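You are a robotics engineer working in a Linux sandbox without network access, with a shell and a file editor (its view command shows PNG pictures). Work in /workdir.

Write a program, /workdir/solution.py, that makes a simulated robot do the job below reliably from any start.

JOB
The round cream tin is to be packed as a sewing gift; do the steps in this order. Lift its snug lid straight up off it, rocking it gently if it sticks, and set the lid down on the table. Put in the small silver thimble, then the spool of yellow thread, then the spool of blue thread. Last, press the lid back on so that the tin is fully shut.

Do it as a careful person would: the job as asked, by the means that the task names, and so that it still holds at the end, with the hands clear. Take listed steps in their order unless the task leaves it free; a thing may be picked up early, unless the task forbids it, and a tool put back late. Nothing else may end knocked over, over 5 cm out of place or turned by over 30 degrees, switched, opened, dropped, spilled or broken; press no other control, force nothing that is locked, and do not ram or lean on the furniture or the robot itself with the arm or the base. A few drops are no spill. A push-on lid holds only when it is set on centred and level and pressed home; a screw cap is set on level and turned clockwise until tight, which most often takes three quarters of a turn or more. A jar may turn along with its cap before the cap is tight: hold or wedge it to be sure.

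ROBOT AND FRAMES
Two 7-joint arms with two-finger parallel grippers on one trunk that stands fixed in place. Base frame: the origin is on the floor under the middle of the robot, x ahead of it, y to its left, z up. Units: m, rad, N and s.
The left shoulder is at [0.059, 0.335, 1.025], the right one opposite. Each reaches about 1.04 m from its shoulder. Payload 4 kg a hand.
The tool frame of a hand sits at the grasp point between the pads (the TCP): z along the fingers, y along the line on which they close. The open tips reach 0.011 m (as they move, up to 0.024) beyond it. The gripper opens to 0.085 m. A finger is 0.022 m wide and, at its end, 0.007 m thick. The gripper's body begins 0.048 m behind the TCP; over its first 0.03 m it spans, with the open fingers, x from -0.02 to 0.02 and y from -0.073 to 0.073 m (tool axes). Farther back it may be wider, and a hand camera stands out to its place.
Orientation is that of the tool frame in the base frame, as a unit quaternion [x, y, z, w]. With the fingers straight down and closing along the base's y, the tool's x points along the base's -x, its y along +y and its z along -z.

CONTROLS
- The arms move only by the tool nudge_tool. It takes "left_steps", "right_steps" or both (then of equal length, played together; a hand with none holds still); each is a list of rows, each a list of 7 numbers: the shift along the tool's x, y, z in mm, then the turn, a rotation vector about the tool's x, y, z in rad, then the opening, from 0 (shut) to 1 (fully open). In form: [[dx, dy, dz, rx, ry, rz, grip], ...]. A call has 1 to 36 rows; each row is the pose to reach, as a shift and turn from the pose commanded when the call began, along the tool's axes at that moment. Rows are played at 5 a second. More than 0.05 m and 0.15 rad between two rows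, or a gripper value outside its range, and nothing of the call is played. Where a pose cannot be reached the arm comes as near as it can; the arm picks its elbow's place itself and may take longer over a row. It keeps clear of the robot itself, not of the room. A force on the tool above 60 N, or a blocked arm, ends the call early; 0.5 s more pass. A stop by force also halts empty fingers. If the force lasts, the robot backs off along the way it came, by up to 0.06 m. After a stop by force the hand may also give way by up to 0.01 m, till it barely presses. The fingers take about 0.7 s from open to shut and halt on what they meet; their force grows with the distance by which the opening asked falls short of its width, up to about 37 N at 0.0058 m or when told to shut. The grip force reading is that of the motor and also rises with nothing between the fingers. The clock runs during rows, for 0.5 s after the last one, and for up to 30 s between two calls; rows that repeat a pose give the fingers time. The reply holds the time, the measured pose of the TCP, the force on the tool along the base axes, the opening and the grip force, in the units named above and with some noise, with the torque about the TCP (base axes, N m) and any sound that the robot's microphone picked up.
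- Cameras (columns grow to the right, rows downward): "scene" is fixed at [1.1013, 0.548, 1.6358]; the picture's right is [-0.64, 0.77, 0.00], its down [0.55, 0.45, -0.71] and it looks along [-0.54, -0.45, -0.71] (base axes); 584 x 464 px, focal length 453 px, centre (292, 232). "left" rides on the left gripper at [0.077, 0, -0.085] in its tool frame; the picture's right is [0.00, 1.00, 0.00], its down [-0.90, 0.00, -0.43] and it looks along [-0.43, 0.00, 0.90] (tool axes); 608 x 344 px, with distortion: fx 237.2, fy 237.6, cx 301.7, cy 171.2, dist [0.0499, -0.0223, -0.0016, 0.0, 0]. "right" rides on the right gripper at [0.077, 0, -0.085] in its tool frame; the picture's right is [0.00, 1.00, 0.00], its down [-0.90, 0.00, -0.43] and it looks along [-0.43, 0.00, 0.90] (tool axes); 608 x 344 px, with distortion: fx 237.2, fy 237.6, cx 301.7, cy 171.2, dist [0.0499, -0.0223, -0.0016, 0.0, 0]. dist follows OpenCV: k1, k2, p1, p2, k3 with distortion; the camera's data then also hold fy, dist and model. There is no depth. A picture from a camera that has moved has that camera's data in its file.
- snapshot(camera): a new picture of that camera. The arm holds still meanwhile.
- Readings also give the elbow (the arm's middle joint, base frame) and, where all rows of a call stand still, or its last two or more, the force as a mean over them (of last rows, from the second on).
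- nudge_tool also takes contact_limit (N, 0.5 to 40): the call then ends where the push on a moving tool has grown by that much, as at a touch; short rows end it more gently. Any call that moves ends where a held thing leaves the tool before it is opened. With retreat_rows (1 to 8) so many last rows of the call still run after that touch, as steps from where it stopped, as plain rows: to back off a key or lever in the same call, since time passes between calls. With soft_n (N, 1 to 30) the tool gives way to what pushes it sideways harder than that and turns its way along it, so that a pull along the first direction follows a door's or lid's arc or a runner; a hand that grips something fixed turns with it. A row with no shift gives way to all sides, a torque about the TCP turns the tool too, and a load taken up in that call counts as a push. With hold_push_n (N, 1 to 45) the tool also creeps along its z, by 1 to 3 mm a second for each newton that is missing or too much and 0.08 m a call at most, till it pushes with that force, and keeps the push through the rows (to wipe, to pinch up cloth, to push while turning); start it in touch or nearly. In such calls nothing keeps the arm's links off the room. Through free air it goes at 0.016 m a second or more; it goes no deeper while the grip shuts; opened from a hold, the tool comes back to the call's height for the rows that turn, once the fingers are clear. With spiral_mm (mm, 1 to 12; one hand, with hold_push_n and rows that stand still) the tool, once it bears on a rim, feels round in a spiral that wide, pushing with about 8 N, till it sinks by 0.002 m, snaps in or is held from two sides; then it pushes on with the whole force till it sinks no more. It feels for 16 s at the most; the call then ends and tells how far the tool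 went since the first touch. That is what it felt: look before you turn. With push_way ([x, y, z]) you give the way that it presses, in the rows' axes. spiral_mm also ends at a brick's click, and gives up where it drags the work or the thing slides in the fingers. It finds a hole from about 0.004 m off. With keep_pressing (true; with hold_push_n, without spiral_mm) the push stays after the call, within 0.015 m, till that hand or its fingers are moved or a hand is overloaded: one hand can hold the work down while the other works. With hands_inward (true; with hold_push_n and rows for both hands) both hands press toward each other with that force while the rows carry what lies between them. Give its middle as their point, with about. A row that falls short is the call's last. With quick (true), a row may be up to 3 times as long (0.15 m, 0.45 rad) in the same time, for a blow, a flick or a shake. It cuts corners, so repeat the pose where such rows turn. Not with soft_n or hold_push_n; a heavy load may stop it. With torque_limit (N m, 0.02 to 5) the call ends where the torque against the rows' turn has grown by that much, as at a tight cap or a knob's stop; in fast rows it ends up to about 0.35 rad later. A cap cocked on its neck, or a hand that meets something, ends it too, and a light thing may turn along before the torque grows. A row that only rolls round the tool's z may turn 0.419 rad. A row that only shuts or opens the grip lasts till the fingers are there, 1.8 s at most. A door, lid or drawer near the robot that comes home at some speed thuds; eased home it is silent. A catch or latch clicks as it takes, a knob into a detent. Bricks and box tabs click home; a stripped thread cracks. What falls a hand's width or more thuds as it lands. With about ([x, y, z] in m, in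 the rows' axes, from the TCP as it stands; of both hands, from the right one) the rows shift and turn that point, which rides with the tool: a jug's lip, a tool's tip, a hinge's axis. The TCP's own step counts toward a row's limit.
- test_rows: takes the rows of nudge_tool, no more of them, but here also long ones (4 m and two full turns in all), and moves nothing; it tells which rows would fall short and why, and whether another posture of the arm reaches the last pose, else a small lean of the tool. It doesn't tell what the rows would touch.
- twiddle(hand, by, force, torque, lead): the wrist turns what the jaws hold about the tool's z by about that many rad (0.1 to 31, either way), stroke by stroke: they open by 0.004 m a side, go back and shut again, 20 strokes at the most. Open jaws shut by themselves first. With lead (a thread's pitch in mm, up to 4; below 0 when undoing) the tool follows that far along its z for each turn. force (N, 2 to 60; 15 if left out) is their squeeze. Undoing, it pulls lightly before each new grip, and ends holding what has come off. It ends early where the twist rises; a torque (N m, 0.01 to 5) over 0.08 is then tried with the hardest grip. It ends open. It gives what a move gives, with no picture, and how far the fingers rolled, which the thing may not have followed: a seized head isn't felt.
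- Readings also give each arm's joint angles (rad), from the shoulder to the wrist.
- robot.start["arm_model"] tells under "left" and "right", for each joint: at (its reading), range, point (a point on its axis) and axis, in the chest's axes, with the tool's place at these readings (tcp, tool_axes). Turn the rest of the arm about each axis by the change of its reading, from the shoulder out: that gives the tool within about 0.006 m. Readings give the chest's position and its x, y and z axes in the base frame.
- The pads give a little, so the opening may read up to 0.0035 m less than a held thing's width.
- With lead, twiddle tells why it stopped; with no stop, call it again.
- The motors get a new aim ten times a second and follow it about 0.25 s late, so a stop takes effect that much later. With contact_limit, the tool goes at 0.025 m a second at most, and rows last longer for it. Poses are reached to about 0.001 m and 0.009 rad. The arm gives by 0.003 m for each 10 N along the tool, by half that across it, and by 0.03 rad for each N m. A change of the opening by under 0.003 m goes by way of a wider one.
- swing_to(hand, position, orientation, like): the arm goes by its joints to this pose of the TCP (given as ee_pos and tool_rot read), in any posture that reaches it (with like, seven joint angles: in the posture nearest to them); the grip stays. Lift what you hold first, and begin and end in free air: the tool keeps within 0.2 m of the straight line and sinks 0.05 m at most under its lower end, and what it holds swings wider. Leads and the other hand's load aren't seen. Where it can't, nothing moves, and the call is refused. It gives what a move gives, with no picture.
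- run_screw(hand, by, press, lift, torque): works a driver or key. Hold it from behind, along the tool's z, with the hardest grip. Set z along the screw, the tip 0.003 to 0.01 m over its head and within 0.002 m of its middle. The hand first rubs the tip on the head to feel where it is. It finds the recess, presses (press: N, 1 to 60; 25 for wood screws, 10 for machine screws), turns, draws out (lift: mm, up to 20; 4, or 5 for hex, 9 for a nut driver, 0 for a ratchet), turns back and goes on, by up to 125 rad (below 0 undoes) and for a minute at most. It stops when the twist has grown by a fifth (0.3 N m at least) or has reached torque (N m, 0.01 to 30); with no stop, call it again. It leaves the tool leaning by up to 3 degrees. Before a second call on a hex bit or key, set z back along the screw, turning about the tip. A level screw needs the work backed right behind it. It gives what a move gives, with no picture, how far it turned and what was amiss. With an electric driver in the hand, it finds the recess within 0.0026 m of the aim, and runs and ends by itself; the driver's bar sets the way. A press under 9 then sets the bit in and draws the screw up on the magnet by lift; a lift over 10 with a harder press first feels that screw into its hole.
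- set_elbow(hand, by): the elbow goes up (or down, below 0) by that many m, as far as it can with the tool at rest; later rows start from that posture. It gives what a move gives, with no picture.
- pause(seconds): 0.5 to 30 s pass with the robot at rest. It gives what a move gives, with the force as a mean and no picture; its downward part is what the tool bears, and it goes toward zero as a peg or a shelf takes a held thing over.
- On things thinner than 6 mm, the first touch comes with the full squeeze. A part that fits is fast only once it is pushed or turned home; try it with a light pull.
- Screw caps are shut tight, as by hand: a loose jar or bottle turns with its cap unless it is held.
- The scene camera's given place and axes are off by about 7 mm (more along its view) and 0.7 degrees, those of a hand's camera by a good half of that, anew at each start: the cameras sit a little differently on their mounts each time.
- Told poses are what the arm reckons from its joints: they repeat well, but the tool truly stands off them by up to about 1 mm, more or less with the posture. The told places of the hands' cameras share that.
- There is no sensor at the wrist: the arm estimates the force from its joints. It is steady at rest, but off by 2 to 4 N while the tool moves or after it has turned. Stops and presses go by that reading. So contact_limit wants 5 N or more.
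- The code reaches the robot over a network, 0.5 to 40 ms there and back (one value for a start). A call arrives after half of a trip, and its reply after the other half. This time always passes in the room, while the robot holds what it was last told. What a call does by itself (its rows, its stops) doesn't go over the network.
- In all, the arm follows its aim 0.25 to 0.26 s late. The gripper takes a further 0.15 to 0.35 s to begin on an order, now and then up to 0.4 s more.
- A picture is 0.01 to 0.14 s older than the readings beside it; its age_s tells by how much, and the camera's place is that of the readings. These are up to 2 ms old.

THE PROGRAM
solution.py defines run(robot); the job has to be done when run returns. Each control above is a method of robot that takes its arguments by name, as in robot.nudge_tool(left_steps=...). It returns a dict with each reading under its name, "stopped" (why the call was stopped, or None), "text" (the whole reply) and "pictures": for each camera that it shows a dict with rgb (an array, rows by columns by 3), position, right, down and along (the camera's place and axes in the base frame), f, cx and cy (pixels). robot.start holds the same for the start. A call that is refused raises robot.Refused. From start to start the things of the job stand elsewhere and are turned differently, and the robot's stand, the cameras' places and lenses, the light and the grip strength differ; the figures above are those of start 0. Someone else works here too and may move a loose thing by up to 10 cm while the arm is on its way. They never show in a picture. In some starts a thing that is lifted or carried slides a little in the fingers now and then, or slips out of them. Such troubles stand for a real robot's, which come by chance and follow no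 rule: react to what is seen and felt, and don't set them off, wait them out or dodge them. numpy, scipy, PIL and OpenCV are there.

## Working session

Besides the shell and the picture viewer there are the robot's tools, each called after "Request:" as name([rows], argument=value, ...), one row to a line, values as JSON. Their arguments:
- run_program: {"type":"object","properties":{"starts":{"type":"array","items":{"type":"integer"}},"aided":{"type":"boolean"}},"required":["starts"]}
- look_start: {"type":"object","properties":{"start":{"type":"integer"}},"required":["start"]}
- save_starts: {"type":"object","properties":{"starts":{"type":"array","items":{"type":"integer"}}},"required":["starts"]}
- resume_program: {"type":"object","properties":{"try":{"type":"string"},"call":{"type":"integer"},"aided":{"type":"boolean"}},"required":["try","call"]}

Start 0 reads:
time: 0.0
left_ee_pos: [0.4155, 0.196, 1.1637]
left_tool_rot: [0.0, 1.0, 0.0, 0.0]
left_force: [0.0, 0.0, 0.0]
left_torque: [0.0, 0.0, 0.0]
left_opening: 0.0851
left_grasp_force: 0.1
left_joint angles: [-0.134, 0.211, -0.646, 1.288, 0.127, 1.684, 2.656]
left_elbow: [0.1429, 0.3481, 1.4369]
right_ee_pos: [0.3488, -0.1404, 1.1577]
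right_tool_rot: [0.0, 1.0, 0.0, 0.0]
right_force: [0.0, 0.0, 0.0]
right_torque: [0.0, 0.0, 0.0]
right_opening: 0.0851
right_grasp_force: 0.1
right_joint angles: [0.127, 0.103, -0.513, 1.408, 0.051, 1.646, 2.508]
right_elbow: [0.0999, -0.3311, 1.444]
chest position: [0.0001, -0.0, 1.0249]
chest axes: [[1.0, 0.0, 0.0], [0.0, 1.0, 0.0], [0.0, 0.0, 1.0]]
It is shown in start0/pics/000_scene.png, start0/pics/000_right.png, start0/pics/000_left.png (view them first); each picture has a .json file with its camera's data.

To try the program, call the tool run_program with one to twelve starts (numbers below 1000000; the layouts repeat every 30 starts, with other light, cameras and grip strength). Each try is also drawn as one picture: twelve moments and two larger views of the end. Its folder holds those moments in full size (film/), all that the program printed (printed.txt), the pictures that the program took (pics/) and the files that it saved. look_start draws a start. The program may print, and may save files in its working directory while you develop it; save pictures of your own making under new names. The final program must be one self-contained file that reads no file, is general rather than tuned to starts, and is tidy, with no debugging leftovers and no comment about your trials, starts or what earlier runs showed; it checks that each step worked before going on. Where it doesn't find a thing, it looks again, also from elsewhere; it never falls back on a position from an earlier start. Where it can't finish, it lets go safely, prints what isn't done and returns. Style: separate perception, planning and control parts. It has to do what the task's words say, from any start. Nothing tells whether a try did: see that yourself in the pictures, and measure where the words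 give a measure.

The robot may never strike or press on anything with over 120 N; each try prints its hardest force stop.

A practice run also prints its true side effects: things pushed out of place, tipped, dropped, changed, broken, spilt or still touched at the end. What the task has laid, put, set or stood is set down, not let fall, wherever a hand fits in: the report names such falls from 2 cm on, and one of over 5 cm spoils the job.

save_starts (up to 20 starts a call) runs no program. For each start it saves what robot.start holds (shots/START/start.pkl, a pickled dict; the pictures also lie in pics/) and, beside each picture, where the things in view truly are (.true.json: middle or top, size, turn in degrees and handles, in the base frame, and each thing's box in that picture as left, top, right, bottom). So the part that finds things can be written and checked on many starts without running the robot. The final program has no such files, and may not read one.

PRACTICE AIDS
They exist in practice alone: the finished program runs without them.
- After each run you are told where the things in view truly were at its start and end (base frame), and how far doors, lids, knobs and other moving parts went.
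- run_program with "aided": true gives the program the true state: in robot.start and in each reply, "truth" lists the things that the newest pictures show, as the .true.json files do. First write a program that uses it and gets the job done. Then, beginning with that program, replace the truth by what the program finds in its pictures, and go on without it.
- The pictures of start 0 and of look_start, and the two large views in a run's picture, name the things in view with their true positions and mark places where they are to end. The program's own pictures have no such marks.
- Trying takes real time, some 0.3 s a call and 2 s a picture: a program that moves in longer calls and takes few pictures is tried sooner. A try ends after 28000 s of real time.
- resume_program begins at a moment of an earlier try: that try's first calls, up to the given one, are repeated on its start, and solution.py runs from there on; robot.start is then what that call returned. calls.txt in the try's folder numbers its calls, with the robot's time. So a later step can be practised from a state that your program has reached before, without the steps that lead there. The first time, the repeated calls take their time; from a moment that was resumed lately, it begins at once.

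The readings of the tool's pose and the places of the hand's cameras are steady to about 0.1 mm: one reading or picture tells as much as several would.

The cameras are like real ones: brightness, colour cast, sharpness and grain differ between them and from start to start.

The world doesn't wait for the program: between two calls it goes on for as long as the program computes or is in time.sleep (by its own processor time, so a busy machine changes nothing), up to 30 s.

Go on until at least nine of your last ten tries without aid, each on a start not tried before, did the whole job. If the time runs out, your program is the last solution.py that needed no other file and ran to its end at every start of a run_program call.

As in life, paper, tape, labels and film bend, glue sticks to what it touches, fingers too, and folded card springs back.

```bash
cd /workdir; ls -laR . | head -50; cat start0/pics/*.json; nproc; free -g; python -c "import cv2, numpy, scipy; print(cv2.__version__, numpy.__version__, scipy.__version__)"; pip list 2>/dev/null
```

```text
.:
total 16
drwxr-xr-x  4 agent agent 4096 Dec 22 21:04 .
drwxr-xr-x 22 root  root  4096 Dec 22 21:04 ..
drwxr-xr-x  2 agent agent 4096 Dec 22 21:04 pics
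drwxr-xr-x  3 agent agent 4096 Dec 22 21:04 start0

./pics:
total 8
drwxr-xr-x 2 agent agent 4096 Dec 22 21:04 .
drwxr-xr-x 4 agent agent 4096 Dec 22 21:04 ..

./start0:
total 12
drwxr-xr-x 3 agent agent 4096 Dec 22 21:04 .
drwxr-xr-x 4 agent agent 4096 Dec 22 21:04 ..
drwxr-xr-x 2 agent agent 4096 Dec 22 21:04 pics

./start0/pics:
total 1036
drwxr-xr-x 2 agent agent   4096 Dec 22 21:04 .
drwxr-xr-x 3 agent agent   4096 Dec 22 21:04 ..
-rw-r--r-- 1 agent agent    271 Jan  1  1970 000_left.json
-rw-r--r-- 1 agent agent 271418 Jan  1  1970 000_left.png
-rw-r--r-- 1 agent agent    274 Jan  1  1970 000_right.json
-rw-r--r-- 1 agent agent 282635 Jan  1  1970 000_right.png
-rw-r--r-- 1 agent agent    197 Jan  1  1970 000_scene.json
-rw-r--r-- 1 agent agent 475596 Jan  1  1970 000_scene.png
{"position": [0.339, 0.1957, 1.2491], "right": [0.0017, 1.0, 0.0002], "down": [0.9023, -0.0016, 0.4311], "along": [0.4311, -0.0005, -0.9023], "f": 237.2, "cx": 301.7, "cy": 171.2, "fy": 237.6, "dist": [0.0499, -0.0223, -0.0016, 0.0, 0], "model": "radial", "age_s": 0.035}{"position": [0.2715, -0.1396, 1.2414], "right": [0.0016, 1.0, -0.0002], "down": [0.9025, -0.0014, 0.4308], "along": [0.4307, -0.0008, -0.9025], "f": 237.2, "cx": 301.7, "cy": 171.2, "fy": 237.6, "dist": [0.0499, -0.0223, -0.0016, 0.0, 0], "model": "radial", "age_s": 0.051}{"position": [1.1013, 0.548, 1.6358], "right": [-0.6357, 0.7719, 0.0], "down": [0.5468, 0.4503, -0.7058], "along": [-0.5449, -0.4487, -0.7084], "f": 453.3, "cx": 292.0, "cy": 232.0, "age_s": 0.041}2
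               total        used        free      shared  buff/cache   available
Mem:               3           0           3           0           0           3
Swap:              0           0           0
4.12.0 2.3.5 1.16.1
```

View /workdir/start0/pics/000_scene.png

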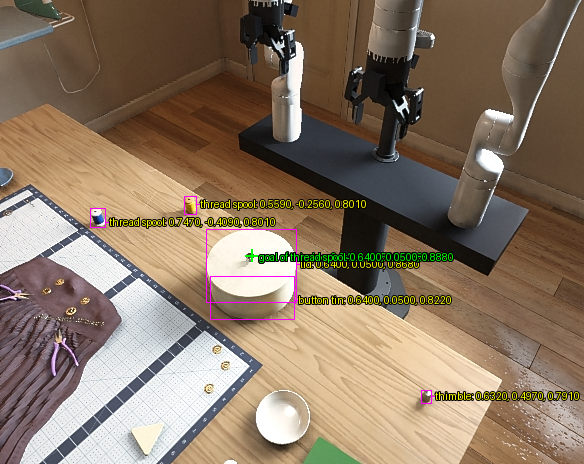

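View /workdir/start0/pics/000_left.png

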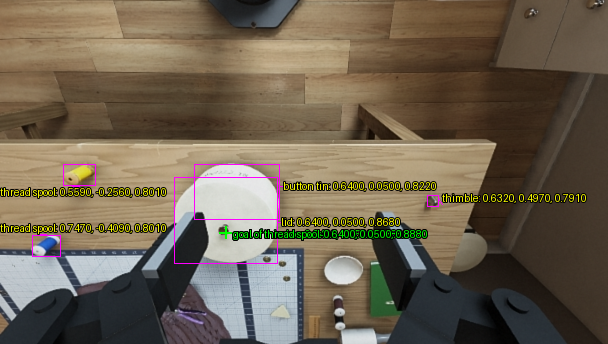

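View /workdir/start0/pics/000_right.png

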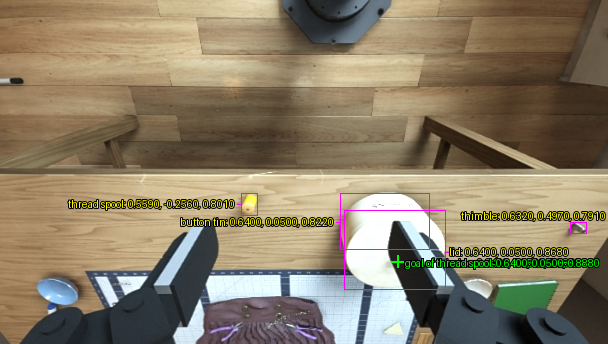

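Request:
save_starts(starts=[0,1,2,3,4,5,6,7,8,9,10,11,12,13,14,15,16,17,18,19])

```text
shots/0: start.pkl, pics/000_scene.true.json, pics/000_right.true.json, pics/000_left.true.json
shots/1: start.pkl, pics/000_scene.true.json, pics/000_right.true.json, pics/000_left.true.json
shots/2: start.pkl, pics/000_scene.true.json, pics/000_right.true.json, pics/000_left.true.json
shots/3: start.pkl, pics/000_scene.true.json, pics/000_right.true.json, pics/000_left.true.json
shots/4: start.pkl, pics/000_scene.true.json, pics/000_right.true.json, pics/000_left.true.json
shots/5: start.pkl, pics/000_scene.true.json, pics/000_right.true.json, pics/000_left.true.json
shots/6: start.pkl, pics/000_scene.true.json, pics/000_right.true.json, pics/000_left.true.json
shots/7: start.pkl, pics/000_scene.true.json, pics/000_right.true.json, pics/000_left.true.json
shots/8: start.pkl, pics/000_scene.true.json, pics/000_right.true.json, pics/000_left.true.json
shots/9: start.pkl, pics/000_scene.true.json, pics/000_right.true.json, pics/000_left.true.json
shots/10: start.pkl, pics/000_scene.true.json, pics/000_right.true.json, pics/000_left.true.json
shots/11: start.pkl, pics/000_scene.true.json, pics/000_right.true.json, pics/000_left.true.json
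shots/12: start.pkl, pics/000_scene.true.json, pics/000_right.true.json, pics/000_left.true.json
shots/13: start.pkl, pics/000_scene.true.json, pics/000_right.true.json, pics/000_left.true.json
shots/14: start.pkl, pics/000_scene.true.json, pics/000_right.true.json, pics/000_left.true.json
shots/15: start.pkl, pics/000_scene.true.json, pics/000_right.true.json, pics/000_left.true.json
shots/16: start.pkl, pics/000_scene.true.json, pics/000_right.true.json, pics/000_left.true.json
shots/17: start.pkl, pics/000_scene.true.json, pics/000_right.true.json, pics/000_left.true.json
shots/18: start.pkl, pics/000_scene.true.json, pics/000_right.true.json, pics/000_left.true.json
shots/19: start.pkl, pics/000_scene.true.json, pics/000_right.true.json, pics/000_left.true.json
```

Request:
save_starts(starts=[20,21,22,23,24,25,26,27,28,29,30,31,32,33,34,35,36,37,38,39])

```text
shots/20: start.pkl, pics/000_scene.true.json, pics/000_right.true.json, pics/000_left.true.json
shots/21: start.pkl, pics/000_scene.true.json, pics/000_right.true.json, pics/000_left.true.json
shots/22: start.pkl, pics/000_scene.true.json, pics/000_right.true.json, pics/000_left.true.json
shots/23: start.pkl, pics/000_scene.true.json, pics/000_right.true.json, pics/000_left.true.json
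shots/24: start.pkl, pics/000_scene.true.json, pics/000_right.true.json, pics/000_left.true.json
shots/25: start.pkl, pics/000_scene.true.json, pics/000_right.true.json, pics/000_left.true.json
shots/26: start.pkl, pics/000_scene.true.json, pics/000_right.true.json, pics/000_left.true.json
shots/27: start.pkl, pics/000_scene.true.json, pics/000_right.true.json, pics/000_left.true.json
shots/28: start.pkl, pics/000_scene.true.json, pics/000_right.true.json, pics/000_left.true.json
shots/29: start.pkl, pics/000_scene.true.json, pics/000_right.true.json, pics/000_left.true.json
shots/30: start.pkl, pics/000_scene.true.json, pics/000_right.true.json, pics/000_left.true.json
shots/31: start.pkl, pics/000_scene.true.json, pics/000_right.true.json, pics/000_left.true.json
shots/32: start.pkl, pics/000_scene.true.json, pics/000_right.true.json, pics/000_left.true.json
shots/33: start.pkl, pics/000_scene.true.json, pics/000_right.true.json, pics/000_left.true.json
shots/34: start.pkl, pics/000_scene.true.json, pics/000_right.true.json, pics/000_left.true.json
shots/35: start.pkl, pics/000_scene.true.json, pics/000_right.true.json, pics/000_left.true.json
shots/36: start.pkl, pics/000_scene.true.json, pics/000_right.true.json, pics/000_left.true.json
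shots/37: start.pkl, pics/000_scene.true.json, pics/000_right.true.json, pics/000_left.true.json
shots/38: start.pkl, pics/000_scene.true.json, pics/000_right.true.json, pics/000_left.true.json
shots/39: start.pkl, pics/000_scene.true.json, pics/000_right.true.json, pics/000_left.true.json
```

```bash
cd /workdir; ls -R shots/0; cat shots/0/pics/000_scene.true.json; echo; python -c "
import pickle
d=pickle.load(open('shots/0/start.pkl','rb'))
for k,v in d.items():
    if k=='pictures':
        for c,p in v.items(): print(c,{a:(b.shape if a=='rgb' else b) for a,b in p.items()})
    else: print(repr(k),v)
"
```

```text
shots/0:
pics
start.pkl

shots/0/pics:
000_left.json
000_left.png
000_left.true.json
000_right.json
000_right.png
000_right.true.json
000_scene.json
000_scene.png
000_scene.true.json
{"time_s": 0.0, "things": [{"name": "button tin", "centre": [0.64, 0.05, 0.822], "size": [0.196, 0.196, 0.085], "yaw": -90.0, "tilt": 0, "foot_top_z": [0.78, 0.865], "box": [210, 276, 294, 319]}, {"name": "thimble", "centre": [0.632, 0.497, 0.791], "size": [0.018, 0.018, 0.022], "yaw": 113.0, "tilt": 0, "foot_top_z": [0.78, 0.802], "box": [421, 390, 431, 403]}, {"name": "thread spool", "centre": [0.559, -0.256, 0.801], "size": [0.028, 0.028, 0.043], "yaw": 123.0, "tilt": 0, "foot_top_z": [0.78, 0.823], "box": [184, 196, 196, 214]}, {"name": "thread spool", "centre": [0.747, -0.409, 0.801], "size": [0.028, 0.028, 0.043], "yaw": 54.0, "tilt": 0, "foot_top_z": [0.78, 0.823], "box": [90, 208, 105, 227]}, {"name": "lid", "centre": [0.64, 0.05, 0.868], "size": [0.202, 0.202, 0.034], "yaw": -90.0, "tilt": 0, "foot_top_z": [0.851, 0.885], "handles": [[0.64, 0.05, 0.88]], "box": [206, 229, 296, 302]}]}
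'stopped' None
'text' time: 0.0
left_ee_pos: [0.4155, 0.196, 1.1637]
left_tool_rot: [0.0, 1.0, 0.0, 0.0]
left_force: [0.0, 0.0, 0.0]
left_torque: [0.0, 0.0, 0.0]
left_opening: 0.0851
left_grasp_force: 0.1
left_joint angles: [-0.134, 0.211, -0.646, 1.288, 0.127, 1.684, 2.656]
left_elbow: [0.1429, 0.3481, 1.4369]
right_ee_pos: [0.3488, -0.1404, 1.1577]
right_tool_rot: [0.0, 1.0, 0.0, 0.0]
right_force: [0.0, 0.0, 0.0]
right_torque: [0.0, 0.0, 0.0]
right_opening: 0.0851
right_grasp_force: 0.1
right_joint angles: [0.127, 0.103, -0.513, 1.408, 0.051, 1.646, 2.508]
right_elbow: [0.0999, -0.3311, 1.444]
chest position: [0.0001, -0.0, 1.0249]
chest axes: [[1.0, 0.0, 0.0], [0.0, 1.0, 0.0], [0.0, 0.0, 1.0]]
'time' 0.0
'left_ee_pos' [0.4155, 0.196, 1.1637]
'left_tool_rot' [0.0, 1.0, 0.0, 0.0]
'left_force' [0.0, 0.0, 0.0]
'left_torque' [0.0, 0.0, 0.0]
'left_opening' 0.0851
'left_grasp_force' 0.1
'left_joint angles' [-0.134, 0.211, -0.646, 1.288, 0.127, 1.684, 2.656]
'left_elbow' [0.1429, 0.3481, 1.4369]
'right_ee_pos' [0.3488, -0.1404, 1.1577]
'right_tool_rot' [0.0, 1.0, 0.0, 0.0]
'right_force' [0.0, 0.0, 0.0]
'right_torque' [0.0, 0.0, 0.0]
'right_opening' 0.0851
'right_grasp_force' 0.1
'right_joint angles' [0.127, 0.103, -0.513, 1.408, 0.051, 1.646, 2.508]
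'right_elbow' [0.0999, -0.3311, 1.444]
'chest position' [0.0001, -0.0, 1.0249]
'chest axes' [[1.0, 0.0, 0.0], [0.0, 1.0, 0.0], [0.0, 0.0, 1.0]]
scene {'position': array([1.1013, 0.548 , 1.6358]), 'right': array([-0.6357,  0.7719,  0.    ]), 'down': array([ 0.5468,  0.4503, -0.7058]), 'along': array([-0.5449, -0.4487, -0.7084]), 'f': 453.3, 'cx': 292.0, 'cy': 232.0, 'age_s': 0.041, 'rgb': (464, 584, 3)}
right {'position': array([ 0.2715, -0.1396,  1.2414]), 'right': array([ 1.6e-03,  1.0e+00, -2.0e-04]), 'down': array([ 0.9025, -0.0014,  0.4308]), 'along': array([ 4.307e-01, -8.000e-04, -9.025e-01]), 'f': 237.2, 'cx': 301.7, 'cy': 171.2, 'fy': 237.6, 'dist': array([ 0.0499, -0.0223, -0.0016,  0.    ,  0.    ]), 'model': 'radial', 'age_s': 0.051, 'rgb': (344, 608, 3)}
left {'position': array([0.339 , 0.1957, 1.2491]), 'right': array([1.7e-03, 1.0e+00, 2.0e-04]), 'down': array([ 0.9023, -0.0016,  0.4311]), 'along': array([ 4.311e-01, -5.000e-04, -9.023e-01]), 'f': 237.2, 'cx': 301.7, 'cy': 171.2, 'fy': 237.6, 'dist': array([ 0.0499, -0.0223, -0.0016,  0.    ,  0.    ]), 'model': 'radial', 'age_s': 0.035, 'rgb': (344, 608, 3)}
'arm_model' {'left': {'at': [-0.13474, 0.21101, -0.64612, 1.28788, 0.12706, 1.68372, 2.65569], 'range': [[-3.05433, 3.05433], [-2.19911, 2.19911], [-3.05433, 3.05433], [0.03491, 2.53073], [-3.05433, 3.05433], [-2.04204, 2.04204], [-3.05433, 3.05433]], 'point': [[0.06, 0.33, -0.1284], [0.0593, 0.3353, 0.0], [0.1021, 0.3476, 0.2057], [0.1427, 0.3479, 0.4122], [0.3228, 0.2456, 0.4365], [0.4157, 0.1962, 0.4484], [0.4156, 0.1961, 0.2809]], 'axis': [[0.0, 0.0, -1.0], [-0.1343, 0.9909, 0.0], [0.2075, 0.0281, 0.9778], [0.4762, 0.8703, -0.1261], [0.8785, -0.4644, 0.1124], [0.4674, 0.8841, -0.0002], [-0.0003, -0.0001, -1.0]], 'slides': [False, False, False, False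, False, False, False], 'tcp': [0.4156, 0.1961, 0.1389], 'tool_axes': [[-1.0, 0.0004, 0.0003], [0.0004, 1.0, -0.0001], [-0.0003, -0.0001, -1.0]]}, 'right': {'at': [0.12689, 0.10245, -0.51278, 1.40761, 0.05027, 1.6455, 2.50734], 'range': [[-3.05433, 3.05433], [-2.19911, 2.19911], [-3.05433, 3.05433], [0.03491, 2.53073], [-3.05433, 3.05433], [-2.04204, 2.04204], [-3.05433, 3.05433]], 'point': [[0.06, -0.33, -0.1284], [0.0607, -0.3353, 0.0], [0.0828, -0.3389, 0.2093], [0.1004, -0.3311, 0.4189], [0.2641, -0.2029, 0.4346], [0.3491, -0.1402, 0.4424], [0.3488, -0.1401, 0.2749]], 'axis': [[0.0, 0.0, 1.0], [-0.1266, 0.992, 0.0], [-0.1014, -0.0129, -0.9948], [-0.5945, 0.8025, 0.0502], [-0.8035, -0.5907, -0.0737], [-0.5923, 0.8057, 0.0001], [0.0008, 0.0005, 1.0]], 'slides': [False, False, False, False, False, False, False], 'tcp': [0.3487, -0.1402, 0.1329], 'tool_axes': [[-1.0, 0.0003, 0.0008], [0.0003, 1.0, -0.0005], [-0.0008, -0.0005, -1.0]]}}
```

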